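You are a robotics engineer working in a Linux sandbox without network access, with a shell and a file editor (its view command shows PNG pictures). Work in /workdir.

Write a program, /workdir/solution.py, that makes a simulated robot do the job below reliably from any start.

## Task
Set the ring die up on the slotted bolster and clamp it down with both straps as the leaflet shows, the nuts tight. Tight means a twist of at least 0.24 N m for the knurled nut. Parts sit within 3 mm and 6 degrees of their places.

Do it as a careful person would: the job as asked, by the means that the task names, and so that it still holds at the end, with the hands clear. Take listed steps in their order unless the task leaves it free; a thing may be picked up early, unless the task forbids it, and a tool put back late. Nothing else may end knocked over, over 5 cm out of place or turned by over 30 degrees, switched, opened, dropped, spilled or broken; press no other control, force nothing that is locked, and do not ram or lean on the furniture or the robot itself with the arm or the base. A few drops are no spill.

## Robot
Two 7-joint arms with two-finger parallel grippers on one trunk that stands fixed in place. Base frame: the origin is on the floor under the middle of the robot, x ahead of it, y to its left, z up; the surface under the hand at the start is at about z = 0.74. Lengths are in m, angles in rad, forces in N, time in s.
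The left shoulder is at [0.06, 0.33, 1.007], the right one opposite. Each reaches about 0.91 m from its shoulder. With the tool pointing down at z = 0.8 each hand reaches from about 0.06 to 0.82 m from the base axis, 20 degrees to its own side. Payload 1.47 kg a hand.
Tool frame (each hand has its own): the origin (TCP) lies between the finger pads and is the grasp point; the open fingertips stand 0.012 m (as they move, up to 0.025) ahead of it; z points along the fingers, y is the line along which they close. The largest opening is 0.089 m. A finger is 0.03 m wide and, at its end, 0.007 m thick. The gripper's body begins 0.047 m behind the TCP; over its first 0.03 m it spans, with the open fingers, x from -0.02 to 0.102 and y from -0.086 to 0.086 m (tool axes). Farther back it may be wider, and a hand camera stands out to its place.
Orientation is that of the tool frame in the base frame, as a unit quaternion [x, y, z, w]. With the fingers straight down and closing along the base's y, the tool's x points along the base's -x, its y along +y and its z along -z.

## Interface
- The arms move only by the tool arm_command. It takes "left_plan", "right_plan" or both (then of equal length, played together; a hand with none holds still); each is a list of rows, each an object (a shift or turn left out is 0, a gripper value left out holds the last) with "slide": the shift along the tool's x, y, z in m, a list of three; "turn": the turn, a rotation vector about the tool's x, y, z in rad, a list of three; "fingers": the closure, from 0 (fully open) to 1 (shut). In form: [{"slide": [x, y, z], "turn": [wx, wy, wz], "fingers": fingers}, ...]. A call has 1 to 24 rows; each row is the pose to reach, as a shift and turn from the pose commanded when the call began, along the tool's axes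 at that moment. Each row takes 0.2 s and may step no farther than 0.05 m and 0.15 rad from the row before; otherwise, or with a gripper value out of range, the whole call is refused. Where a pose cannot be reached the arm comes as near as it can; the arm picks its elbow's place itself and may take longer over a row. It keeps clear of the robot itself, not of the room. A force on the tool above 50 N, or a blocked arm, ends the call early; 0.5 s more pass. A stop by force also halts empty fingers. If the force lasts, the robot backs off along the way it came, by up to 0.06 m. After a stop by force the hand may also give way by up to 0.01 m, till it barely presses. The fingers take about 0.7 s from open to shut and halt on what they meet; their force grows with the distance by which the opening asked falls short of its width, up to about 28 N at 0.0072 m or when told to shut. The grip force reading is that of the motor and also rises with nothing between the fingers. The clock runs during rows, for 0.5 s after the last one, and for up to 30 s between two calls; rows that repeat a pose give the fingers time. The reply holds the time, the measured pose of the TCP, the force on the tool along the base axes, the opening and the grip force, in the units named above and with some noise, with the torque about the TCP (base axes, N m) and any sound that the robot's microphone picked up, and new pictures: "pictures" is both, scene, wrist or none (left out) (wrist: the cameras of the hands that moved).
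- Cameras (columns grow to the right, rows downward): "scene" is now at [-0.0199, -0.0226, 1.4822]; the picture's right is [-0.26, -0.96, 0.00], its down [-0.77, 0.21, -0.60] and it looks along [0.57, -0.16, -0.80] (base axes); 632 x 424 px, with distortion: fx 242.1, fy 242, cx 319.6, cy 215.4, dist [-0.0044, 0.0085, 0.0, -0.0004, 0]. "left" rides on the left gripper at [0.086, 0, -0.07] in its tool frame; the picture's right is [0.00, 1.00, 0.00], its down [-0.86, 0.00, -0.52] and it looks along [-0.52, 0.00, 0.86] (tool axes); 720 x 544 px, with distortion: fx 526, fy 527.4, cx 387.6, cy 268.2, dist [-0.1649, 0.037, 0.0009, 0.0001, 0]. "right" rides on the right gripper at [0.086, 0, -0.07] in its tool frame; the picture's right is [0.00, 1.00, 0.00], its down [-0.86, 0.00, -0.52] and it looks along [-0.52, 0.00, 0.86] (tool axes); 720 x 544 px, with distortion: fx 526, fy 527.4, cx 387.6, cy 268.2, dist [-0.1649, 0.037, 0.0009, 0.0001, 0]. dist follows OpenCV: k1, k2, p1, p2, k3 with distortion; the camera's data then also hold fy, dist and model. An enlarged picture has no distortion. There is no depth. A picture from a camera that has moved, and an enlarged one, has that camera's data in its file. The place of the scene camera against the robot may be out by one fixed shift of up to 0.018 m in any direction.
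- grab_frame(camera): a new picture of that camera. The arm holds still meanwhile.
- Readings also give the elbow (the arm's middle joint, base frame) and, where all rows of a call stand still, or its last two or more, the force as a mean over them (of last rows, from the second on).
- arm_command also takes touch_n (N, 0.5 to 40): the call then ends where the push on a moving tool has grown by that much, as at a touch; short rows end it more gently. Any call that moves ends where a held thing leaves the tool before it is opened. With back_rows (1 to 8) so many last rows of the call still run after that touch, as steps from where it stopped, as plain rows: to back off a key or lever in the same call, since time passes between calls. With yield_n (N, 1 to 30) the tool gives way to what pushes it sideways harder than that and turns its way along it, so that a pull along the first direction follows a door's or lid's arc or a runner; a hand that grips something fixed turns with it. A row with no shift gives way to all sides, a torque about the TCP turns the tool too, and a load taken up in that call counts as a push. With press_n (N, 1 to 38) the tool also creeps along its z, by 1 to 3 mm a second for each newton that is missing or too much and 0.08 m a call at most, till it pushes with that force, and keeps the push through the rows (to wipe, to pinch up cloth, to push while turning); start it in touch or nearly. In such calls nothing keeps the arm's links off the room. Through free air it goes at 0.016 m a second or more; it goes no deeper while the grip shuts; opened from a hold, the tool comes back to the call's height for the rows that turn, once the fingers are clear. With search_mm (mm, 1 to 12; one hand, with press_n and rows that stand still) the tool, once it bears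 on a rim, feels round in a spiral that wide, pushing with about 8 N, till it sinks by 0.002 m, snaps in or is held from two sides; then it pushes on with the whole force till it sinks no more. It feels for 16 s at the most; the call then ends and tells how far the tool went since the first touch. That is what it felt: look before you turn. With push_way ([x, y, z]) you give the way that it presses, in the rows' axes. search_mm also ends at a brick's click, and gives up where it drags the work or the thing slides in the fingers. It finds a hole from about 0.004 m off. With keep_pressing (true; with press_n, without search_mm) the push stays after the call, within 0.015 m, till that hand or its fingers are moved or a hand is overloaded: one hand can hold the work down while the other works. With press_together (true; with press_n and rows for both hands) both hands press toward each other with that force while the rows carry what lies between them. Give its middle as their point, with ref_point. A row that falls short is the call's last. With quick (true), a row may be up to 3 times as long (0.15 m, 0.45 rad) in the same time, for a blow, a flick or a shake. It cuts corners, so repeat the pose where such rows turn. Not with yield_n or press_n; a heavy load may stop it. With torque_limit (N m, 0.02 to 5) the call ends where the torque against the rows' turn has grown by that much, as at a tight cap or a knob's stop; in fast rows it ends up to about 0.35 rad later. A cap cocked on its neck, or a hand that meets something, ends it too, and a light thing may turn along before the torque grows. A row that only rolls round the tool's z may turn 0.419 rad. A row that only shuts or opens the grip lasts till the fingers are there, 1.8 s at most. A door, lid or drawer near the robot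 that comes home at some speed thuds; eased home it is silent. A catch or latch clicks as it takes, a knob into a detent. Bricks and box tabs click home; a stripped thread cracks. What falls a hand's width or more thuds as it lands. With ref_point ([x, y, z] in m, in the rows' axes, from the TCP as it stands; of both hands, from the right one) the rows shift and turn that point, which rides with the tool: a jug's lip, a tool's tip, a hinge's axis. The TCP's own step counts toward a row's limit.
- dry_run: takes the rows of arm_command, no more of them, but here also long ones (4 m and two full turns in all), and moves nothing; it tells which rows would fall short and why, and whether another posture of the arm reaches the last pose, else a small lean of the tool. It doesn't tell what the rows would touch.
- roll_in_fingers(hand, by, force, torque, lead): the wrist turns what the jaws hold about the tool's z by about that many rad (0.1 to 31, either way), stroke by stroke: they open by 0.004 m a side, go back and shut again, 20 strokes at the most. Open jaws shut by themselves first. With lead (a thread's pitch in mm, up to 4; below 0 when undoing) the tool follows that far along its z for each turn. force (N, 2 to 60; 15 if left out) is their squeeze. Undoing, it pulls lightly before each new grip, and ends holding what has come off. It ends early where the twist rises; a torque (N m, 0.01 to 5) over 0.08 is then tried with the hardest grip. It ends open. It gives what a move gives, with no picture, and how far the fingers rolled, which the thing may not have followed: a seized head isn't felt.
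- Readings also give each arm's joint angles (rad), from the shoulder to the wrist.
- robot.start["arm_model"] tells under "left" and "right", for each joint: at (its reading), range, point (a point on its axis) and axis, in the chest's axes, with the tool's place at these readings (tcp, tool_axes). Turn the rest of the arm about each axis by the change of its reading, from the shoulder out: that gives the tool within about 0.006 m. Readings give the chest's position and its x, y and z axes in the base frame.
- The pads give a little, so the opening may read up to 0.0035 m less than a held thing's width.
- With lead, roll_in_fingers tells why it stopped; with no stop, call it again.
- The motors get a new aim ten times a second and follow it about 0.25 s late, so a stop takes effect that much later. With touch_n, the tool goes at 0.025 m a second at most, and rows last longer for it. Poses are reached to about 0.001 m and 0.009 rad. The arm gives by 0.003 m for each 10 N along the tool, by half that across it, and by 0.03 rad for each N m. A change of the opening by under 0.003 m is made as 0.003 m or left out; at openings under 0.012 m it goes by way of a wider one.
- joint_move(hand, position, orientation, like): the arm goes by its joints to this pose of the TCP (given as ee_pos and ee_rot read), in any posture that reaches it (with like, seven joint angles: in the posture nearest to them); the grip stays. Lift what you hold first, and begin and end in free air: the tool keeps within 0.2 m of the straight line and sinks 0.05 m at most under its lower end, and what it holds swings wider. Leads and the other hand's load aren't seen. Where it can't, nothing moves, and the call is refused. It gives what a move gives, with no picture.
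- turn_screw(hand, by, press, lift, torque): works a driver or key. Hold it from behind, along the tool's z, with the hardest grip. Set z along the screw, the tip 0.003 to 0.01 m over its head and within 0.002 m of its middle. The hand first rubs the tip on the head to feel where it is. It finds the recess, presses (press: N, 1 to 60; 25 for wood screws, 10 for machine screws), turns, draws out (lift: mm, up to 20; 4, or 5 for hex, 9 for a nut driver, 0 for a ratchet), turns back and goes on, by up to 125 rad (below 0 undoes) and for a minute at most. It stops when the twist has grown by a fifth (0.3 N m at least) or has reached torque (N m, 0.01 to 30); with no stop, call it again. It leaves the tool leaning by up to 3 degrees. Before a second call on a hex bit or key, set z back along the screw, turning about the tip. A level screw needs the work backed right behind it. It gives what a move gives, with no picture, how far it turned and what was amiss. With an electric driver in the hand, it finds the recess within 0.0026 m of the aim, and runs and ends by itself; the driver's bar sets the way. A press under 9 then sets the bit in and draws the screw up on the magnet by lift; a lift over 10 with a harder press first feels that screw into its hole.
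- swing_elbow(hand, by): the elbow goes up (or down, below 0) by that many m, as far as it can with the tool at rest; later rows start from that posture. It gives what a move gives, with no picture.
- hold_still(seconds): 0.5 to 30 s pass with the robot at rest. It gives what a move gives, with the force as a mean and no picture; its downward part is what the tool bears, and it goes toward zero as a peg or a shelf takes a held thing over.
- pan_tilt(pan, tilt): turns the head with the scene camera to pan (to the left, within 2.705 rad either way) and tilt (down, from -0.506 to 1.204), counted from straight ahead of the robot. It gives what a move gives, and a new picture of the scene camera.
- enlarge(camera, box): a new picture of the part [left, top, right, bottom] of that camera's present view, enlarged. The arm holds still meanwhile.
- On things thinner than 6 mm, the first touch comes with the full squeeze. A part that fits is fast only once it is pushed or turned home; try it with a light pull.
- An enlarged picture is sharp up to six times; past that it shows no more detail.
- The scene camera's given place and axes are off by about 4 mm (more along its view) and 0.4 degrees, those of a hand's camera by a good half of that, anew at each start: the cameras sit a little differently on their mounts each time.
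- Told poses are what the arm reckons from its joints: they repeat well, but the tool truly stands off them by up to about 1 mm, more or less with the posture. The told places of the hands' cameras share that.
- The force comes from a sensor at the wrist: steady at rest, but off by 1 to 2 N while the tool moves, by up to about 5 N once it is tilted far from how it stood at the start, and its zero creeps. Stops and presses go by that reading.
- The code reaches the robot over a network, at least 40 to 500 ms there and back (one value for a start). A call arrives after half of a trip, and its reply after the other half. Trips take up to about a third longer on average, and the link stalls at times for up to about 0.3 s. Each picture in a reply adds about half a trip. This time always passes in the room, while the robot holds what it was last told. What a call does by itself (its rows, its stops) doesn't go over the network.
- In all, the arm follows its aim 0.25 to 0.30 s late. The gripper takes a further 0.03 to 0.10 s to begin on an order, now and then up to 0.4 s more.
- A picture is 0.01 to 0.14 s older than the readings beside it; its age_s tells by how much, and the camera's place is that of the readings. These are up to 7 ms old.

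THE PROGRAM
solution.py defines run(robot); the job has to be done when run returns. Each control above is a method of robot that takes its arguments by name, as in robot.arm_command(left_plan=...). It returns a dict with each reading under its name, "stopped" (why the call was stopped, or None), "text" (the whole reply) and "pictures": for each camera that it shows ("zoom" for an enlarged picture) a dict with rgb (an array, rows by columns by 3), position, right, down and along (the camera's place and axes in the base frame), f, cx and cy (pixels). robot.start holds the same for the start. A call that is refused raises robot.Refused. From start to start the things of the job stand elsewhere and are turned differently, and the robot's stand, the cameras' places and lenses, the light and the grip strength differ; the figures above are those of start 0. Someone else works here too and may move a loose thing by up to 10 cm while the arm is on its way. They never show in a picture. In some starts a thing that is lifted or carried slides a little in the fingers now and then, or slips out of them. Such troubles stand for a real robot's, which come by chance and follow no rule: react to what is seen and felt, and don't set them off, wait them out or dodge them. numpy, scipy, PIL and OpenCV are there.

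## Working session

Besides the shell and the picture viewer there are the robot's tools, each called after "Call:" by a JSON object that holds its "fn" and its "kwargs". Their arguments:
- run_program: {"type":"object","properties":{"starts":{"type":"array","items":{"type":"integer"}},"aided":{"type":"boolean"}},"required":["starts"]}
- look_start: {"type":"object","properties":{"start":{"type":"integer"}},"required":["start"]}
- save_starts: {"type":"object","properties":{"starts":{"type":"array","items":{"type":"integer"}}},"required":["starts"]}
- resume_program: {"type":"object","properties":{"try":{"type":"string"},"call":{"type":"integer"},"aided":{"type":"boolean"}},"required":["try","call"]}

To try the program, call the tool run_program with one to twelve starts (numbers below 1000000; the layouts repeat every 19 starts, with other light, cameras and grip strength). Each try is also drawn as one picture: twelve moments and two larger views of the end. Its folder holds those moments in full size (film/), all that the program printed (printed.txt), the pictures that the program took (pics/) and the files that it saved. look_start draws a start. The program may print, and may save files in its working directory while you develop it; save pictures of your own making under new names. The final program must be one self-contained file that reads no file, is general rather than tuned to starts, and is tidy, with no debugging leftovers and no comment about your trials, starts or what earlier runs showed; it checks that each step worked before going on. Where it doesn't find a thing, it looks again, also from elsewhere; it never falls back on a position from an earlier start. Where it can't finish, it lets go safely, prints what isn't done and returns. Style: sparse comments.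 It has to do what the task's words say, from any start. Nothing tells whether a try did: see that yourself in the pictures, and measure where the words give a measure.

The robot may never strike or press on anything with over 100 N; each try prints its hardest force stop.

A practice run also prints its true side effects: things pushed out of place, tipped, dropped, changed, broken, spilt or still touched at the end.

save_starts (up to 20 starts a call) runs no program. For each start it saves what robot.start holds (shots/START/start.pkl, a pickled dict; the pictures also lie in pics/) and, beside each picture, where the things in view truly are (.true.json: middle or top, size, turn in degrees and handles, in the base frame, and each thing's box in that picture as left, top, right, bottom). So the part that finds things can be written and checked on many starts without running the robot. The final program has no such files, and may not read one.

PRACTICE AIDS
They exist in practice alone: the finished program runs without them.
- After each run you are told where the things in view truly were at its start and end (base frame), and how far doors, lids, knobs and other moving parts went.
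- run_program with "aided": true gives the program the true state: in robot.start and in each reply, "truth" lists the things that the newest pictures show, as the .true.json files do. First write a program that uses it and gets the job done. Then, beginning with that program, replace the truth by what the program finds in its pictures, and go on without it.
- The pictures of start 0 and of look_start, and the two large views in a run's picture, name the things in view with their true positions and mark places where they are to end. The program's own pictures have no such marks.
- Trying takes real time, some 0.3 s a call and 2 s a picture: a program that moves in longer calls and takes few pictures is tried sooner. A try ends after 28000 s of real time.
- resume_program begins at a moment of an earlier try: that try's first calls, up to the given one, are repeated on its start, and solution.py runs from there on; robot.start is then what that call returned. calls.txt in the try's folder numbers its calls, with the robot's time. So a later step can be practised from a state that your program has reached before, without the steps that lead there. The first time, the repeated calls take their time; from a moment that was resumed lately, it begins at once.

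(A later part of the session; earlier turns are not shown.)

View /workdir/dbg/a.png

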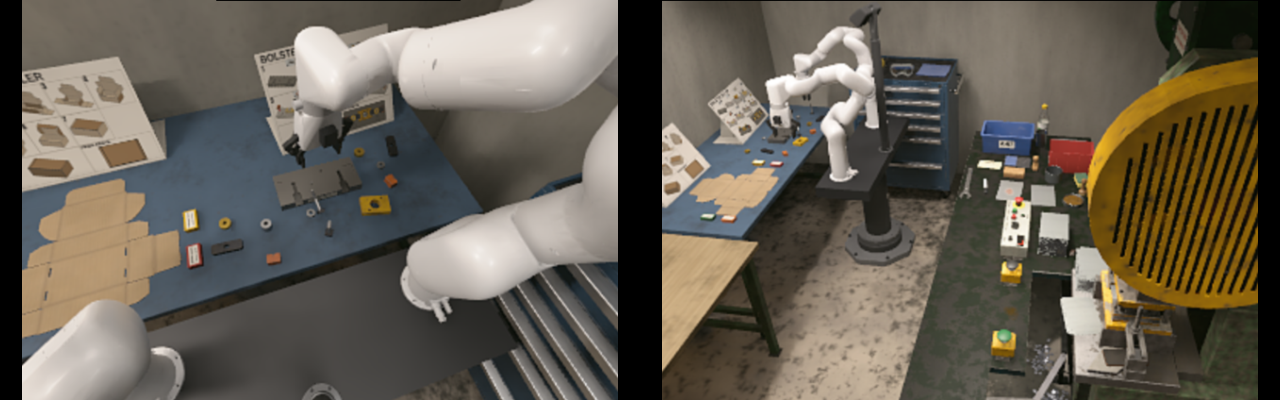

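```bash
cd /workdir && ls && wc -l src/*.py && cat build.sh && cat src/a_geom.py
```

```text
__pycache__
build.sh
dbg
devcam.py
devlib.py
dropall.py
hist.py
kin.py
lg.sh
log.txt
mont.py
pics
plotq.py
pp.py
runs
shots
solution.py
src
src_v1
src_v2a
src_v2b
src_v2c
start0
survey_dev.py
tr.sh
  229 src/a_geom.py
  229 src/b_cam.py
  357 src/c_bench.py
  213 src/d_arm.py
  615 src/e_job.py
   89 src/z_dev.py
 1732 total
#!/bin/bash
# build.sh [final] | build.sh resume RUN CALL [experiment.py]
cd /workdir
if [ "$1" = final ]; then cat src/[a-y]*.py | grep -v '#dev$' > solution.py
else
  cat src/*.py > solution.py
  if [ "$1" = resume ]; then echo "_RESUME = '/workdir/runs/$2/state_$3.pkl'" >> solution.py; [ -n "$4" ] && cat $4 >> solution.py; fi
  if [ "$1" = exp ]; then cat $2 >> solution.py; fi
fi
python3 -m py_compile solution.py && wc -l solution.py
"""Set the ring die up on the slotted bolster and clamp it with both straps."""
from collections import namedtuple
from contextlib import suppress
from functools import cached_property
from itertools import product

import cv2
import numpy as np
from numpy.lib.stride_tricks import sliding_window_view
from scipy.spatial.transform import Rotation

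MM = 1e-3
PI = np.pi


# ---------------------------------------------------------------- frames

def wrap(turn, period=2 * PI):
    return (turn + period / 2) % period - period / 2


def frame(position=(0, 0, 0), turn=(0, 0, 0)):
    T = np.eye(4)
    T[:3, :3] = cv2.Rodrigues(np.asarray(turn, float))[0]
    T[:3, 3] = position
    return T


def level(position, yaw=0.0):
    return frame(position, (0, 0, yaw))


def inverse(T):
    out = np.eye(4)
    out[:3, :3] = T[:3, :3].T
    out[:3, 3] = -T[:3, :3].T @ T[:3, 3]
    return out


def apply(T, points):
    return np.asarray(points, float) @ T[:3, :3].T + T[:3, 3]


def turn_of(T):
    return Rotation.from_matrix(T[:3, :3]).as_rotvec()


def angle(T):
    return np.linalg.norm(turn_of(T))


def yaw_of(T):
    return np.arctan2(T[1, 0], T[0, 0])


def shifted(T, by):
    return frame(by) @ T


def raised(T, by):
    return shifted(T, (0, 0, by))


def apart(A, B):
    return np.linalg.norm(A[:2, 3] - B[:2, 3])


def unit(v):
    return v / (np.linalg.norm(v, axis=-1, keepdims=True) + 1e-12)


# ---------------------------------------------------------------- shapes (given in mm, kept in m)

def oblong(length, width, corner=0.0, at=(0, 0)):
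    a, b, c = length / 2, width / 2, corner
    half = [(a, c - b), (a, b - c), (a - c, b), (c - a, b)] if c else [(a, -b), (a, b)]
    return np.vstack([half, -np.array(half)]) + at


def circle(radius, at=(0, 0), stretch=0.0):
    turns = (np.arange(24) + 0.5) * PI / 12
    points = 1.006 * radius * np.c_[np.cos(turns), np.sin(turns)]
    points[:, 0] += stretch * np.sign(points[:, 0])
    return points + at


def sides(outline):
    ahead = np.roll(outline, -1, 0)
    along = unit(ahead - outline)
    return zip(outline, ahead, np.c_[along[:, 1], -along[:, 0]])


class Shape:
    """Convex blocks and the edges that a camera sees of them."""

    def __init__(self, spacing=2.5, rough=0.0, contrast=0.1):
        self.spacing, self.rough, self.contrast = spacing, rough * MM, contrast
        self.edges = np.zeros((0, 13))  # point, tangent, the normals of the two faces that meet, chamfer
        self.blocks = []  # (corners, face normals, face offsets)
        self.barrels = []  # (radius, low, high) round the z axis

    def line(self, a, b, face, other, bevel=0.0):
        a, b = np.asarray(a, float), np.asarray(b, float)
        count = max(1, round(np.linalg.norm(b - a) / self.spacing))
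        points = a + np.outer((np.arange(count) + 0.5) / count, b - a)
        rest = np.r_[unit(b - a), face, other, bevel * MM]
        self.edges = np.vstack([self.edges, np.c_[points * MM, np.tile(rest, (count, 1))]])

    def rim(self, outline, z, bevel=0.0, facing=1, wall=0):
        """A level outline; its wall looks outward (1), inward (-1) or does not count."""
        for a, b, n in sides(outline):
            self.line((*a, z), (*b, z), (0, 0, facing), (*(wall * n), 0), bevel)
        return self

    def bore(self, outline, height, bevel):
        return self.rim(outline, height, bevel, 1, -1).rim(outline, 0, bevel, -1, -1)

    def block(self, outline, low, high):
        normals = np.array([(*n, 0) for _, _, n in sides(outline)] + [(0, 0, 1), (0, 0, -1)])
        corners = np.array([(*p, z) for p in outline for z in (low, high)]) * MM
        self.blocks.append((corners, normals, (corners @ normals.T).max(0)))
        return self

    def box(self, outline, height, bevel):
        """A prism whose upright edges count too."""
        faces = list(sides(outline))
        for (corner, _, n), (_, _, m) in zip(faces, np.roll(faces, 1, 0)):
            self.line((*corner, 1), (*corner, height - 1), (*n, 0), (*m, 0), bevel * (len(faces) == 4))
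        return self.prism(outline, 0, height, bevel)

    def prism(self, outline, low, high, bevel, foot=None):
        self.rim(outline, high, bevel, 1, 1).rim(outline, low, bevel if foot is None else foot, -1, 1)
        return self.block(outline, low, high)

    def barrel(self, radius, low, high, bevel, foot=None):
        self.barrels.append((radius * MM, low * MM, (high - bevel) * MM))
        return self.prism(circle(radius), low, high, bevel, foot)

    @cached_property
    def corners(self):
        return np.vstack([corners for corners, _, _ in self.blocks])

    @cached_property
    def cloud(self):
        """Points all over the surface."""
        found = [self.corners, self.edges[:, :3]]
        for corners, normals, offsets in self.blocks:
            steps = [np.linspace(a, b, int((b - a) / (1.6 * self.spacing * MM)) + 2)
                     for a, b in zip(corners.min(0), corners.max(0))]
            grid = np.stack(np.meshgrid(*steps), -1).reshape(-1, 3)
            found.append(grid[abs((grid @ normals.T - offsets).max(1) + MM) < 1.01 * MM])
        return np.vstack(found)

    def bottom(self, pose):
        return apply(pose, self.corners)[:, 2].min()

    def seen_from(self, eye):
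        """Points and tangents of the edges that show from a place in the shape's own frame."""
        e = self.edges
        view = unit(eye - e[:, :3])
        first, second = (view * e[:, 6:9]).sum(1), (view * e[:, 9:12]).sum(1)
        # A chamfer shows by its middle where both faces show, else by its side on the outline.
        side = np.where(np.minimum(first, second) > 0.1, 0.5, (first + second > 0) == (first > second))[:, None]
        points = e[:, :3] - e[:, 12:] * (side * e[:, 6:9] + (1 - side) * e[:, 9:12])
        found = [np.c_[points, e[:, 3:6]][np.maximum(first, second) > 0.15]]
        distance = np.hypot(eye[0], eye[1])
        for radius, low, high in self.barrels:
            z = np.arange(low + MM, high - 0.5 * MM, self.spacing * MM)
            if distance > max(1.5 * radius, 0.15 * abs(eye[2])):
                for sign in (1, -1):
                    turn = np.arctan2(eye[1], eye[0]) + sign * np.arccos(radius / distance)
                    rows = np.tile([radius * np.cos(turn), radius * np.sin(turn), 0, 0, 0, 1], (len(z), 1))
                    rows[:, 2] = z
                    found.append(rows)
        found = np.vstack(found)
        found = found[~self.hides(eye, found[:, :3], -1.3 * MM)]
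        return found[:, :3], found[:, 3:]

    def hides(self, eye, points, margin):
        hidden = np.zeros(len(points), bool)
        for _, normals, offsets in self.blocks:
            room = offsets + margin - normals @ eye
            rate = (points - eye) @ normals.T + 1e-12
            enter = np.where(rate < 0, room / rate, 0).max(1)
            leave = np.where(rate > 0, room / rate, 1).min(1)
            hidden |= np.maximum(enter, 0) < np.minimum(leave, 1)
        return hidden


TOP = 28  # the bolster's top over the bench
LINE = 9  # the set-up's middle line behind the bolster's middle
SLOT, POCKET, FLOOR, MOUTH = 72, 106, 8, -44
DOWELS = ((20, 19), (-20, -19))


def bolster_shape():
    shape = Shape(3.0).block(oblong(252, 110), 0, TOP)
    outline = [(126, 55), (-126, 55), (-126, -55)]
    for x in (-SLOT, SLOT):
        wall = [(11.4, -55), (11.4, -29), (5.4, -23), (5.4, 14.4)]
        outline += [(x - u, v) for u, v in wall] + [(x + u, v) for u, v in wall[::-1]]
    shape.rim(np.array(outline + [(126, -55)], float), TOP)
    for x in (-POCKET, POCKET):
        shape.rim(oblong(25.6, 37.6, at=(x, LINE)), TOP)
    for x, y in DOWELS:
        shape.block(circle(3, (x, y + LINE)), TOP, TOP + 12)
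        shape.rim(circle(2.2, (x, y + LINE))[::2], TOP + 12)
    return shape


def holder_shape():
    shape = Shape().prism(oblong(84, 56, 1.5), 0, 18, 0.4).bore(circle(15.4), 18, 0.35)
    for at in DOWELS:
        shape.bore(circle(3.5, at)[::2], 18, 0.3)
    return shape


SHAPES = {
    'bolster': bolster_shape(),
    'bolt': Shape(2.0).box(oblong(22, 22, 2), 9, 0.8).barrel(5, 9, 72, 1.1, 0),
    'holder': holder_shape(),
    'die': Shape(contrast=0.05).barrel(15, 0, 28, 1.2, 0.6).bore(circle(5.6), 28, 0.7),
    'heel': Shape(2.0).box(oblong(24, 36), 21, 0.8),
    'strap': Shape().prism(oblong(84, 30, 5), 0, 12, 0.7).bore(circle(5.5, stretch=1.5), 12, 0.7),
    'washer': Shape().barrel(13, 0, 8, 0.5).bore(circle(5.4), 8, 0.4),
    'nut': Shape(rough=0.5).barrel(10.3, 0, 6, 0, 0.2).barrel(16.5, 6, 18, 0.2).bore(circle(5.2), 18, 0.25),
}
HEIGHT = {kind: shape.corners[:, 2].max() for kind, shape in SHAPES.items()}
SYMMETRY = {'bolster': 2 * PI, 'bolt': PI / 2, 'holder': PI, 'heel': PI, 'strap': PI, 'die': 0, 'washer': 0, 'nut': 0}
```

```bash
cd /workdir && cat src/b_cam.py
```

```text
# ---------------------------------------------------------------- pictures

# how far a fit may shift and turn a thing
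ON_BENCH = (0.05, 0.05, 1.5 * MM, 0, 0, 0.5)
ANY_WAY = (0.02, 0.02, 0.02, 0.3, 0.3, 0.3)


def tip_depth(gap):
    """How far the fingertips stand ahead of the TCP: the fingers swing on links."""
    return np.sqrt(0.055 ** 2 - (gap / 2 - 0.009) ** 2) - 0.030


def finger_shape(gap):
    shape, tip, inner = Shape(), tip_depth(gap) / MM, gap / MM / 2
    for sign in (1, -1):
        shape.block(oblong(32, 8, at=(0, sign * (inner + 4))), tip - 9, tip)
        shape.block(oblong(32, 14, at=(0, sign * (inner + 7))), tip - 50, tip - 8)
        shape.block(oblong(20, 45, at=(0, sign * (inner + 24))), tip - 80, tip - 42)
    return shape


class View:
    """A hand camera's picture, with the place from which it was taken."""

    def __init__(self, picture, tool, gap, mount=np.eye(4)):
        self.told = frame(picture['position'])
        axes = np.array([picture['right'], picture['down'], picture['along']], float).T
        self.told[:3, :3] = Rotation.from_matrix(axes).as_matrix()
        self.pose = self.told @ mount
        self.focal = np.array([picture['f'], picture.get('fy', picture['f'])])
        self.centre = np.array([picture['cx'], picture['cy']])
        self.dist = np.asarray(picture.get('dist', np.zeros(5)), float)
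        self.tool = tool
        self.fingers = finger_shape(gap), tool
        rgb = cv2.GaussianBlur(np.asarray(picture['rgb'], np.float32), (0, 0), 0.7)
        self.size = np.array(rgb.shape[1::-1])
        self.image = np.log(rgb + 12)

    @property
    def eye(self):
        return self.pose[:3, 3]

    def project(self, points, pose=None):
        q = apply(inverse(self.pose if pose is None else pose), points)
        depth = np.maximum(q[..., 2], 1e-3)
        x, y = q[..., 0] / depth, q[..., 1] / depth
        r2 = np.minimum(x * x + y * y, 2.0)
        k1, k2, p1, p2, k3 = self.dist
        gain = 1 + r2 * (k1 + r2 * (k2 + r2 * k3))
        u = x * gain + 2 * p1 * x * y + p2 * (r2 + 2 * x * x)
        v = y * gain + 2 * p2 * x * y + p1 * (r2 + 2 * y * y)
        return np.stack([u, v], -1) * self.focal + self.centre

    def spot(self, pixel, z):
        """The point at height z that lies behind a pixel."""
        ray = cv2.undistortPoints(((pixel - self.centre) / self.focal).reshape(1, 1, 2), np.eye(3), self.dist)
        ray = self.pose[:3, :3] @ np.append(ray, 1)
        return self.eye + ray * (z - self.eye[2]) / ray[2]

    def inside(self, pixels, border=3):
        return ((pixels > border) & (pixels < self.size - 1 - border)).all(-1)

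    def overlooks(self, points):
        """Whether it sees the points steeply enough to tell where they lie."""
        return unit(self.eye - points)[..., 2] > 0.45

    def sample(self, pixels, image=None):
        pixels = pixels.astype(np.float32)
        return cv2.remap(self.image if image is None else image, pixels[..., 0], pixels[..., 1],
                         cv2.INTER_LINEAR, borderMode=cv2.BORDER_REPLICATE)

    def shows(self, points, covers=()):
        clear = self.inside(self.project(points))
        for shape, pose in (self.fingers, *covers):
            back = inverse(pose)
            clear &= ~shape.hides(apply(back, self.eye), apply(back, points), 0.7 * MM)
        return clear

    def cover_mask(self, covers, grow=3):
        mask = np.zeros(self.size[::-1], np.uint8)
        for shape, pose in covers:
            for corners, _, _ in shape.blocks:
                steps = np.linspace(0, 1, 4)[:, None, None]
                points = np.vstack([corners + steps * (np.roll(corners, k, 0) - corners) for k in (1, 2)])
                points = apply(pose, points.reshape(-1, 3))
                points = points[apply(inverse(self.pose), points)[:, 2] > 0.01]
                if len(points):
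                    hull = cv2.convexHull(np.clip(self.project(points), -3000, 3000).astype(np.int32))
                    cv2.fillConvexPoly(mask, hull, 1)
        return cv2.dilate(mask, np.ones((2 * grow + 1,) * 2, np.uint8)) > 0

    def directions(self, zoom):
        """The picture's edges at that zoom as complex numbers, with their angles doubled."""
        small = cv2.resize(self.image, None, fx=zoom, fy=zoom, interpolation=cv2.INTER_AREA)
        small = cv2.GaussianBlur(small, (0, 0), 0.6)
        slope = (cv2.Sobel(small, cv2.CV_32F, 1, 0) + 1j * cv2.Sobel(small, cv2.CV_32F, 0, 1)) / 8
        field = (slope ** 2).sum(2)
        field /= abs(field) + 0.035 ** 2
        hidden = cv2.resize(self.cover_mask([self.fingers]).astype(np.uint8), field.shape[::-1]) > 0
        return np.where(hidden, 0, field).astype(np.complex64)

    def scale(self, point):
        """Pixels for each metre at that point."""
        return self.focal[0] / max(apply(inverse(self.pose), point)[2], 0.02)

    def trace(self, shape, pose, reach, covers=()):
        """For each edge point in sight: the nearest step in the picture, across the edge."""
        points, tangents = shape.seen_from(apply(inverse(pose), self.eye))
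        keep = self.shows(apply(pose, points), covers)
        total = max(len(points), 1)
        points, tangents = points[keep], tangents[keep]
        if not len(points):
            return Trace(points, np.zeros((0, 2)), np.zeros((0, 2)), np.zeros(0), np.zeros(0), 0.0)
        pixels = self.project(apply(pose, points))
        along = unit(self.project(apply(pose, points + 1e-4 * tangents)) - pixels)
        across = np.c_[-along[:, 1], along[:, 0]]
        steps = np.arange(-np.ceil(reach) - 1.5, np.ceil(reach) + 1.6, 0.5)
        strips = [self.sample((pixels + t * along)[:, None] + steps[:, None] * across[:, None]) for t in (-1, 0, 1)]
        profile = sum(strips) / 3
        slope = np.linalg.norm(profile[:, 4:] - profile[:, :-4], axis=2)
        slope_along = np.linalg.norm(strips[2] - strips[0], axis=2)[:, 2:-2]
        steps = steps[2:-2]
        peak = np.zeros(slope.shape, bool)
        peak[:, 1:-1] = (slope[:, 1:-1] >= slope[:, :-2]) & (slope[:, 1:-1] > slope[:, 2:])
        merit = np.clip(slope - slope_along, 0, None)
        merit = peak * merit ** 2 / (merit ** 2 + shape.contrast ** 2)
        best = (merit * slope ** 0.3 * np.exp(-0.5 * (steps / reach) ** 2)).argmax(1).clip(1, len(steps) - 2)
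        rows = np.arange(len(best))
        a, b, c = (slope[rows, best + k] for k in (-1, 0, 1))
        offset = steps[best] + np.clip(0.25 * (a - c) / (a - 2 * b + c - 1e-9), -0.5, 0.5)
        return Trace(points, pixels + offset[:, None] * across, across, offset, merit[rows, best], len(points) / total)


class Trace:
    def __init__(self, points, pixels, across, offset, weight, share):
        self.points, self.pixels, self.across = points, pixels, across
        self.offset, self.weight, self.share = offset, weight, share

    def miss(self, view, pose, camera=None):
        return ((view.project(apply(pose, self.points), camera) - self.pixels) * self.across).sum(1)

    def support(self, slack):
        if not len(self.weight):
            return 0.0
        return np.mean(np.minimum(1.5 * self.weight, 1) * np.exp(-0.5 * (self.offset / slack) ** 2))


def robust_step(miss, x, weight, spread, slack):
    """One reweighted Gauss-Newton step; spread is how far each unknown may stray from zero."""
    now = miss(x)
    free = np.flatnonzero(spread)
    J = np.array([(miss(x + 1e-5 * np.eye(len(x))[k]) - now) / 1e-5 for k in free]).T
    w = weight / (1 + (now / slack) ** 2) ** 2
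    prior = 1 / spread[free] ** 2
    x = x.copy()
    x[free] -= np.linalg.solve((J.T * w) @ J + np.diag(prior), (J.T * w) @ now + prior * x[free])
    return x


def agreement(views, shape, pose, covers=(), play=0.5 * MM):
    """The part of a shape's edges in sight that the pictures show, and how many whole sights of it they add up to."""
    found = share = 1e-9
    for view in views:
        slack = max((play + shape.rough / 2) * view.scale(pose[:3, 3]), 0.9)
        trace = view.trace(shape, pose, 2 * slack, covers)
        found, share = found + trace.share * trace.support(slack), share + trace.share
    return found / (share + 1e-3), share


def fit(views, shape, pose, spread, reach=3 * MM, covers=(), axes=np.eye(4)):
    """Shift and turn a shape (along the given axes) till its edges lie on the pictures'; gives the agreement too."""
    pivot = axes.copy()
    pivot[:3, 3] = apply(pose, shape.corners.mean(0))
    local = inverse(pivot) @ pose
    scale = np.mean([view.scale(pivot[:3, 3]) for view in views])
    x, spread = np.zeros(6), np.asarray(spread, float)

    def moved(v):
        return pivot @ frame(v[:3], v[3:]) @ local

    def miss(v):
        return np.concatenate([trace.miss(view, moved(v)) for trace, view in zip(traces, views)])

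    for pixels in np.geomspace(max(reach * scale, 2.5), max((0.6 * MM + shape.rough) * scale, 1.5), 4):
        traces = [view.trace(shape, moved(x), pixels, covers) for view in views]
        weight = np.concatenate([trace.weight for trace in traces])
        if len(weight) < 8:
            return pose, 0.0, 0.0
        for _ in range(2):
            x = robust_step(miss, x, weight, spread, 0.7 * pixels)
    return moved(x), *agreement(views, shape, moved(x), covers)


def fit_bolster(view, pose, covers=()):
    """From several starts, as its slots and pockets give many like edges side by side."""
    fits = [fit([view], SHAPES['bolster'], pose @ frame((x, 0, 0)), ON_BENCH, 6 * MM, covers) for x in (-0.01, 0, 0.01)]
    return max(fits, key=lambda result: result[1])


def calibrate(views, pose, shift, rise):
    """The camera's true seat on the hand and the bolster's pose, from views of it from several sides."""
    spread = np.r_[[1.5 * MM] * 3, [0.003] * 3, shift, shift, rise, 0.002, 0.002, 5 * shift, [0.4 * MM] * 3 * len(views)]
    x = np.zeros(len(spread))

    def unpack(v):
        mount = frame(v[:3], v[3:6])
        cameras = [shifted(view.told @ mount, by) for view, by in zip(views, v[12:].reshape(-1, 3))]
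        return mount, pose @ frame(v[6:9], v[9:12]), cameras

    def miss(v):
        _, bolster, cameras = unpack(v)
        return np.concatenate([t.miss(view, bolster, c) for t, view, c in zip(traces, views, cameras)])

    traces = [view.trace(SHAPES['bolster'], fit_bolster(view, pose)[0], 2.5) for view in views]
    for slack in (40, 20, 10, 5):
        x = robust_step(miss, x, np.concatenate([t.weight for t in traces]), spread, slack)
    for reach in (7, 4, 2.5, 1.5):
        mount, bolster, cameras = unpack(x)
        for view, camera in zip(views, cameras):
            view.pose = camera
        traces = [view.trace(SHAPES['bolster'], bolster, reach) for view in views]
        for _ in range(2):
            x = robust_step(miss, x, np.concatenate([t.weight for t in traces]), spread, 0.7 * reach)
    mount, bolster, _ = unpack(x)
    for view in views:
        view.pose = view.told @ mount
    return mount, level(bolster[:3, 3], yaw_of(bolster)), np.mean([t.support(1.0) for t in traces])
```

```bash
cd /workdir && cat src/c_bench.py
```

```text
# ---------------------------------------------------------------- what stands on the bench

COUNT = {'bolster': 1, 'bolt': 2, 'holder': 1, 'die': 1, 'heel': 2, 'strap': 2, 'washer': 2, 'nut': 2}
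WARM = ('holder', 'heel', 'nut')
LEAFLET_WIDTH, LEAFLET_LENGTH, LEAFLET_LEAN = 420, 327, 0.63
CELL = 3 * MM
GRID = np.stack(np.meshgrid(np.arange(0.12, 1.05, CELL), np.arange(-0.75, 0.55, CELL), indexing='ij'), -1)
TILE = 40


def resting(kind, turn):
    """A thing turned so, with its middle over the origin and its lowest corner level with it."""
    pose = frame(turn=turn)
    corners = apply(pose, SHAPES[kind].corners)
    return shifted(pose, -np.append(corners.mean(0)[:2], corners[:, 2].min()))


def attitudes(kind, tilts):
    axes = [(0, 1, 0), (1, 0, 0)] if SYMMETRY[kind] == PI else [(0, 1, 0)]
    turns = [tilt * np.array(axis) for tilt in tilts for axis in axes[:1 if tilt == PI else 2]]
    return [np.eye(4)] + [resting(kind, turn) for turn in turns]


# how far things are tilted when they lie fallen on the bench, and when they lean on something
FALLEN = {'bolt': [PI / 2 + 0.095], 'die': [PI / 2], 'nut': [PI / 2, PI], 'heel': [PI / 2], 'holder': [PI]}
UNLIKE_ENDS = ('bolt', 'holder', 'nut')
LEANING = {kind: [0.4, 0.8, 1.2, PI / 2] + [2, 2.5, PI] * (kind in UNLIKE_ENDS) for kind in COUNT}


class Thing:
    def __init__(self, kind, pose, views=(), score=0.0):
        self.kind, self.shape, self.pose = kind, SHAPES[kind], pose
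        self.views, self.score = list(views), score  # the pictures that gave the pose, and how well
        self.seated = False

    @property
    def body(self):
        return self.shape, self.pose

    @property
    def middle(self):
        return apply(self.pose, (0, 0, HEIGHT[self.kind] / 2))

    @property
    def loose(self):
        return not self.seated and self.kind != 'bolster'

    @property
    def upright(self):
        return self.pose[2, 2] > 0.99


class Colours:
    """A view's pixels sorted into the blue bench top, grey steel, and warm brass and paint."""

    def __init__(self, view, blue):
        image = cv2.GaussianBlur(view.image, (0, 0), 1.0)
        chroma = image[..., 2] - image[..., 0]
        fingers = view.cover_mask([view.fingers], 6)
        if blue is None:
            blue = np.percentile(chroma[~fingers], 80)
        like = abs(chroma - blue) < 0.12
        self.blue = np.median(chroma[like]) if like.mean() > 0.1 else blue
        self.warmth = self.blue - chroma
        self.green = image[..., 1] - (image[..., 0] + image[..., 2]) / 2
        self.light = image.mean(2)
        self.bare = (self.warmth < 0.17) & ~fingers
        self.warm = (self.warmth > 0.62) & ~fingers
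        self.grey = ~self.bare & ~self.warm & ~fingers

    def like(self, kind):
        return self.warm if kind in WARM else self.grey

    def suit(self, kind, mask):
        if not mask.any():
            return False
        if kind not in WARM:
            return self.grey[mask].mean() > 0.4 and self.warm[mask].mean() < 0.4
        warm = mask & self.warm
        glare = self.light[mask] > 5.35
        return (self.warm[mask] | glare).mean() > 0.55 and warm.sum() > 0.05 * mask.sum() and \
            (np.median(self.green[warm]) < 0.11) == (kind == 'heel')


def candidates(view, kind, rest, z, wanted, most):
    """The poses near the wanted pixels at which the outline of a thing, resting so on level z, best lies on edges."""
    shape = SHAPES[kind]
    corners = apply(rest, shape.corners)
    middle = corners.mean(0)
    size = max(np.linalg.norm(np.ptp(corners[:, :2], axis=0)), 0.055)
    zoom = min(1.0, 65 / size / view.scale(view.spot(view.centre, z)))
    pad = 4 * TILE
    windows = sliding_window_view(np.pad(view.directions(zoom), pad), (TILE, TILE))[..., ::2, ::2]
    period = SYMMETRY[kind] if abs(rest[2, 2]) > 0.99 else 2 * PI
    yaws = np.arange(0, max(period, 0.01) - 0.001, PI / 30)
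    step, matches, best = TILE / zoom, [], []
    for u, v in product(np.arange(0, view.size[0], step), np.arange(0, view.size[1], step)):
        centre = np.array([u, v]) + step / 2
        (left, top), (right, bottom) = np.clip([centre - 0.75 * step, centre + 0.75 * step], 0, None).astype(int)
        if wanted[top:bottom, left:right].mean() < 0.03:
            continue
        place = view.spot(centre, z + middle[2])
        found = []
        for yaw in yaws:
            pose = level(place, yaw) @ shifted(rest, -middle)
            points, tangents = shape.seen_from(apply(inverse(pose), view.eye))
            keep = slice(None, None, len(points) // 90 + 1)
            pixels, ahead = view.project(apply(pose, [points[keep], points[keep] + MM * tangents[keep]]))
            across = -(unit(ahead - pixels) @ (1, 1j)) ** 2
            at = np.clip(np.round((pixels + 0.5) * zoom - 0.5).astype(int) + pad - TILE // 2,
                         0, np.array(windows.shape[1::-1]) - 1)
            score = (across.conj().astype(np.complex64)[:, None, None] * windows[at[:, 1], at[:, 0]]).real.mean(0)
            found.append((score.max(), np.unravel_index(score.argmax(), score.shape), pose))
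        score, (row, column), pose = max(found, key=lambda match: match[0])
        if score > 0.27:
            moved = view.spot(centre + (2 * np.array([column, row]) - TILE // 2) / zoom, place[2])
            matches.append((score, shifted(pose, moved - place)))
    for _, pose in sorted(matches, key=lambda match: -match[0]):
        if all(apart(pose, other) > 0.008 for other in best):
            best.append(pose)
    return best[:most]


class Bench:
    def __init__(self):
        self.z = 0.74
        self.things = []
        self.boards = []  # the leaflet, as a shape and its pose
        self.blue = None
        self.doubtful = []  # matches too weak to be trusted while there is more to look at
        self.lost = []  # where things were last known that are not there any more
        self.awkward = []  # hand poses that have failed
        self.ground = np.zeros(GRID.shape[:2], np.int8)  # 1 bare, -1 taken, 0 not seen
        self.once_bare = self.ground > 0
        self.beyond = self.ground < 0  # past the bench's edges

    def all(self, kind):
        return [thing for thing in self.things if thing.kind == kind]

    @property
    def bolster(self):
        return self.all('bolster')[0]

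    def missing(self):
        return [kind for kind, count in COUNT.items() if len(self.all(kind)) < count]

    def bodies(self, *without):
        return [thing.body for thing in self.things if thing not in without] + self.boards

    def cloud(self, *without):
        return np.vstack([np.zeros((0, 3))] + [apply(pose, shape.cloud) for shape, pose in self.bodies(*without)])

    def cells(self, height=0.0):
        return np.dstack([GRID, np.full(self.ground.shape, self.z + height)])

    def index(self, points):
        index = np.round((points[:, :2] - GRID[0, 0]) / CELL).astype(int)
        return tuple(np.clip(index, 0, np.array(self.ground.shape) - 1).T)

    def ground_at(self, points):
        return self.ground[self.index(points)]

    def room(self, without):
        """For each cell, how far the bench top is bare round it."""
        free = (self.ground > 0).astype(np.uint8)
        free[self.index(self.cloud(without))] = 0
        return cv2.distanceTransform(free, cv2.DIST_L2, 5) * CELL

    def clutter(self):
        """Whatever else is not bare bench top, taken to be as high as a small carton."""
        return self.cells(0.02)[cv2.erode((self.ground < 0).astype(np.uint8), np.ones((2, 2))) > 0]

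    def astray(self, thing):
        """Whether a loose thing has fallen over or lies on something."""
        return thing.loose and not (thing.upright and thing.pose[2, 3] < self.z + 4 * MM)

    def settled(self, kind, pose, within=4 * MM, tips=0.14):
        """The pose with the upper of two like ends on top, and brought down to the bench where it is that near."""
        if pose[2, 2] < -0.2 and kind not in UNLIKE_ENDS:
            pose = pose @ frame((0, 0, HEIGHT[kind]), (PI, 0, 0))
        over = SHAPES[kind].bottom(pose) - self.z
        if over > within:
            return pose
        return level((*pose[:2, 3], self.z), yaw_of(pose)) if pose[2, 2] > np.cos(tips) else raised(pose, -over)

    def judge(self, view, colours, kind, pose, hidden):
        """Fit a thing to the picture and score it by its edges, colour and surroundings."""
        seen, support, share = fit_bolster(view, pose, self.bodies()) if kind == 'bolster' else \
            fit([view], SHAPES[kind], pose, ON_BENCH, 3 * MM, self.bodies())
        thing = Thing(kind, seen, [view])
        if support < 0.33 or share < 0.6 or not view.overlooks(thing.middle):
            return thing
        scale = view.scale(thing.middle)
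        inner, near, far = (view.cover_mask([thing.body], round(grow * scale)) for grow in (0, 3 * MM, 7 * MM))
        around = far & ~near & ~hidden
        if around.any() and colours.suit(kind, inner & ~hidden):
            thing.score = support * np.sqrt(share) * min(1, colours.bare[around].mean() / 0.9) ** 2
        thing.pose = sighted(view, seen, kind, pose[2, 3])
        return thing

    def detect(self, view, colours, kinds, fallen=False):
        hidden = view.cover_mask([view.fingers] + self.bodies(), 4)
        free = ~hidden & (cv2.dilate(colours.bare.astype(np.uint8), np.ones((31, 31))) > 0)
        return [self.judge(view, colours, kind, pose, hidden)
                for kind in kinds for rest in attitudes(kind, FALLEN.get(kind, []) * fallen)
                for pose in candidates(view, kind, rest, self.z, colours.like(kind) & free, 8)]

    def likely(self, thing):
        """Whether a thing lies where the bench has been seen bare, and so is not some carton or fitting."""
        return self.once_bare[self.index(apply(thing.pose, thing.shape.cloud))].mean() > 0.6

    def adopt(self, found, least=0.5):
        """Take on the good matches, and the fair ones that an earlier picture bears out."""
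        for thing in sorted(found, key=lambda thing: -thing.score):
            again = any(other.kind == thing.kind and other.views != thing.views
                        and np.linalg.norm(other.middle - thing.middle) < 6 * MM for other in self.doubtful)
            if thing.score <= (0.35 if again and self.likely(thing) else least):
                self.doubtful += [thing] * bool(thing.score > 0.35 and not self.beyond[self.index(thing.middle[None])])
            elif thing.kind in self.missing():
                core = thing.shape.blocks[0][0].mean(0)
                cloud = apply(thing.pose, np.vstack([thing.shape.cloud, core]))
                if all(depth(other.body, cloud) < 3 * MM for other in self.things):
                    self.things.append(thing)
                    log('found', thing.kind, thing.middle * 1e3, thing.pose[:3, 2] * 10, thing.score) if self.lost else 0  #dev

    def track_down(self, kind, views):
        """Search the last picture for a thing in any attitude and at any height; the others must bear it out."""
        *others, view = views
        shape, colours, covers = SHAPES[kind], Colours(view, self.blue), self.bodies()
        small = [thing.body for thing in self.things if thing.kind != 'bolster']
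        hidden = view.cover_mask([view.fingers] + small + self.boards, 2)
        best = Thing(kind, None, score=0.5)
        for rest in attitudes(kind, LEANING[kind]):
            for pose in candidates(view, kind, rest, self.z + 0.025, colours.like(kind) & ~hidden, 4):
                pose = fit([view], shape, pose, ANY_WAY, 2 * MM)[0]
                foot = self.z + pose[2, 3] - shape.bottom(pose)
                seeing = [other for other in others if other.shows(apply(pose, shape.corners)).mean() > 0.5][-3:]
                poses = [sighted(view, pose, kind, foot + rise) for rise in np.arange(0, 75, 3) * MM]
                pose = max(poses, key=lambda pose: np.prod(agreement(seeing, shape, pose, covers, 1.2 * MM)))
                pose, support, share = fit(seeing + [view], shape, pose, ANY_WAY, 3 * MM, covers)
                inner = view.cover_mask([(shape, pose)], 0) & ~hidden
                thing = Thing(kind, self.settled(kind, pose), seeing + [view], support)
                if support > best.score and share > 1.2 and colours.suit(kind, inner) and self.likely(thing):
                    best = thing
        if best.views:
            self.things.append(best)
            log('tracked', kind, best.middle * 1e3, best.pose[:3, 2] * 10, best.score)  #dev

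    def forget(self, thing):
        log('lost', thing.kind, thing.pose[:3, 3] * 1e3)  #dev
        self.things.remove(thing)
        self.lost.append(thing)
        self.doubtful = []

    def take_in(self, views):
        """Make out the bench from scratch, from pictures that overlap."""
        self.blue = np.median([Colours(view, None).blue for view in views])
        colours = [Colours(view, self.blue) for view in views]
        self.things = []
        for kinds in (['bolster'], [kind for kind in COUNT if kind != 'bolster']):
            self.adopt([thing for pair in zip(views, colours) for thing in self.detect(*pair, kinds)])
        for pair in zip(views, colours):
            self.chart(*pair)
        if self.all('bolster'):
            self.find_edges()
            self.find_leaflet()
            for pair in zip(views, colours):
                self.chart(*pair)

    def review(self, view, held=None, wanted=None):
        """Bring what is known up to date with a new picture."""
        colours = Colours(view, self.blue)
        for thing in [thing for thing in self.things if thing.loose and thing is not held]:
            covers = self.bodies(thing)
            corners = apply(thing.pose, thing.shape.corners)
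            if thing is not wanted and (view.shows(corners, covers) & view.overlooks(corners)).mean() < 0.7:
                continue
            if self.astray(thing) and thing.views:
                views = thing.views[-2:] + [view]
                seen = fit(views, thing.shape, thing.pose, ANY_WAY, 4 * MM, covers)[0]
                seen, support = self.settled(thing.kind, seen), agreement([view], thing.shape, seen, covers)[0]
            else:
                views = [view]
                seen, support, _ = fit(views, thing.shape, thing.pose, ON_BENCH, 4 * MM, covers)
                seen = sighted(view, seen, thing.kind, thing.pose[2, 3])
            inner = view.cover_mask([thing.body], 0) & ~view.cover_mask([view.fingers] + covers)
            gone = inner.any() and colours.bare[inner].mean() > 0.4
            closer = all(view.scale(thing.middle) > other.scale(thing.middle) for other in thing.views)
            log('see', thing.kind, (seen - thing.pose)[:3, 3] * 1e3, seen[:3, 2] * 10 if self.astray(thing) else '', support) if thing is wanted else 0  #dev
            if support < 0.42 and (gone or thing is wanted):
                self.forget(thing)
            elif support > 0.42 and (thing is wanted or closer):
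                thing.pose, thing.views = seen, views
        self.adopt(self.detect(view, colours, [kind for kind in self.missing() if kind != 'bolster'], True))
        self.chart(view, colours)

    def chart(self, view, colours):
        pixels = view.project(self.cells())
        seen = view.inside(pixels) & view.overlooks(self.cells()) & ((self.cells() - view.eye) @ view.pose[:3, 2] > 0.05)
        grow = round(2.5 * MM * view.scale(view.spot(view.centre, self.z)))
        hidden = view.cover_mask([view.fingers] + self.bodies(), grow + 2)
        u, v = np.round(pixels[seen]).astype(int).T
        self.ground[seen] = np.where(colours.bare[v, u], 1, np.where(hidden[v, u], self.ground[seen].clip(0), -1))
        for thing in self.things:
            if thing.shape.bottom(thing.pose) < self.z + 3 * MM:
                corners = apply(thing.pose, thing.shape.corners)
                hull = cv2.convexHull(np.round((corners[:, 1::-1] - GRID[0, 0, ::-1]) / CELL).astype(np.int32))
                cv2.fillConvexPoly(self.ground, hull, 1)
        self.ground[self.beyond] = -1
        self.once_bare = self.once_bare & ~self.beyond | (self.ground > 0)

    def find_edges(self):
        """The top ends, toward the robot and on its right, at the first line of cells that is largely not bare."""
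        (row,), (column,) = self.index(self.bolster.middle[None])
        votes = np.where(self.ground < 0, -2, self.ground)
        near = np.flatnonzero(votes[:row, column - 80:column + 80].sum(1) < 0).max(initial=0)
        right = np.flatnonzero(votes[near:row + 50, :column].sum(0) < 0).max(initial=0)
        self.beyond[:] = True
        self.beyond[near:, right:] = False

    def find_leaflet(self):
        """It leans back from a long straight foot, at which the bare top ends."""
        backed = np.all([np.roll(self.ground, -k, 0) < (k > 3) for k in range(1, 16)], 0)
        foot = GRID[(self.ground > 0) & backed & (abs(GRID[..., 1] - self.bolster.pose[1, 3]) < 0.42)]
        best = np.zeros((0, 3)), None
        for point, yaw in product(foot[::6], -PI / 2 + np.arange(-0.4, 0.4, 0.015)):
            line = level((*point, self.z), yaw)
            local = apply(inverse(line), np.c_[foot, np.full(len(foot), self.z)])
            local = local[(abs(local[:, 1]) < CELL) & (abs(local[:, 0]) < LEAFLET_WIDTH * MM)]
            if len(local) > len(best[0]):
                best = local, line
        local, line = best
        if len(local) * CELL > 0.1:
            along = np.median(local[:, 0]) + np.arange(-100, 101) * 4 * MM
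            bare = self.ground_at(apply(line, np.c_[along, np.full(201, 0.012), np.zeros(201)])) > 0
            low = along[:100][bare[:100]].max(initial=along[0])
            high = along[100:][bare[100:]].min(initial=along[-1])
            low, high = max(low, high - LEAFLET_WIDTH * MM) if bare[100:].any() else low, \
                min(high, low + LEAFLET_WIDTH * MM) if bare[:100].any() else high
            low, high = min(low, local[:, 0].min()), max(high, local[:, 0].max())
            board = Shape(8.0).block(oblong((high - low) / MM + 20, 2), 0, LEAFLET_LENGTH)
            self.boards = [(board, line @ frame(((low + high) / 2, 0, 0), (-LEAFLET_LEAN, 0, 0)))]


def sighted(view, pose, kind, z):
    """The pose slid along the line of sight to the height z."""
    ray = apply(pose, (0, 0, 0.7 * HEIGHT[kind] if kind != 'bolt' else 0.02)) - view.eye
    return shifted(pose, ray * (z - pose[2, 3]) / ray[2])


def depth(body, points):
    """How deep the points reach into a body."""
    shape, pose = body
    points = apply(inverse(pose), points)
    return max((offsets - points @ normals.T).min(1).max() for _, normals, offsets in shape.blocks)
```

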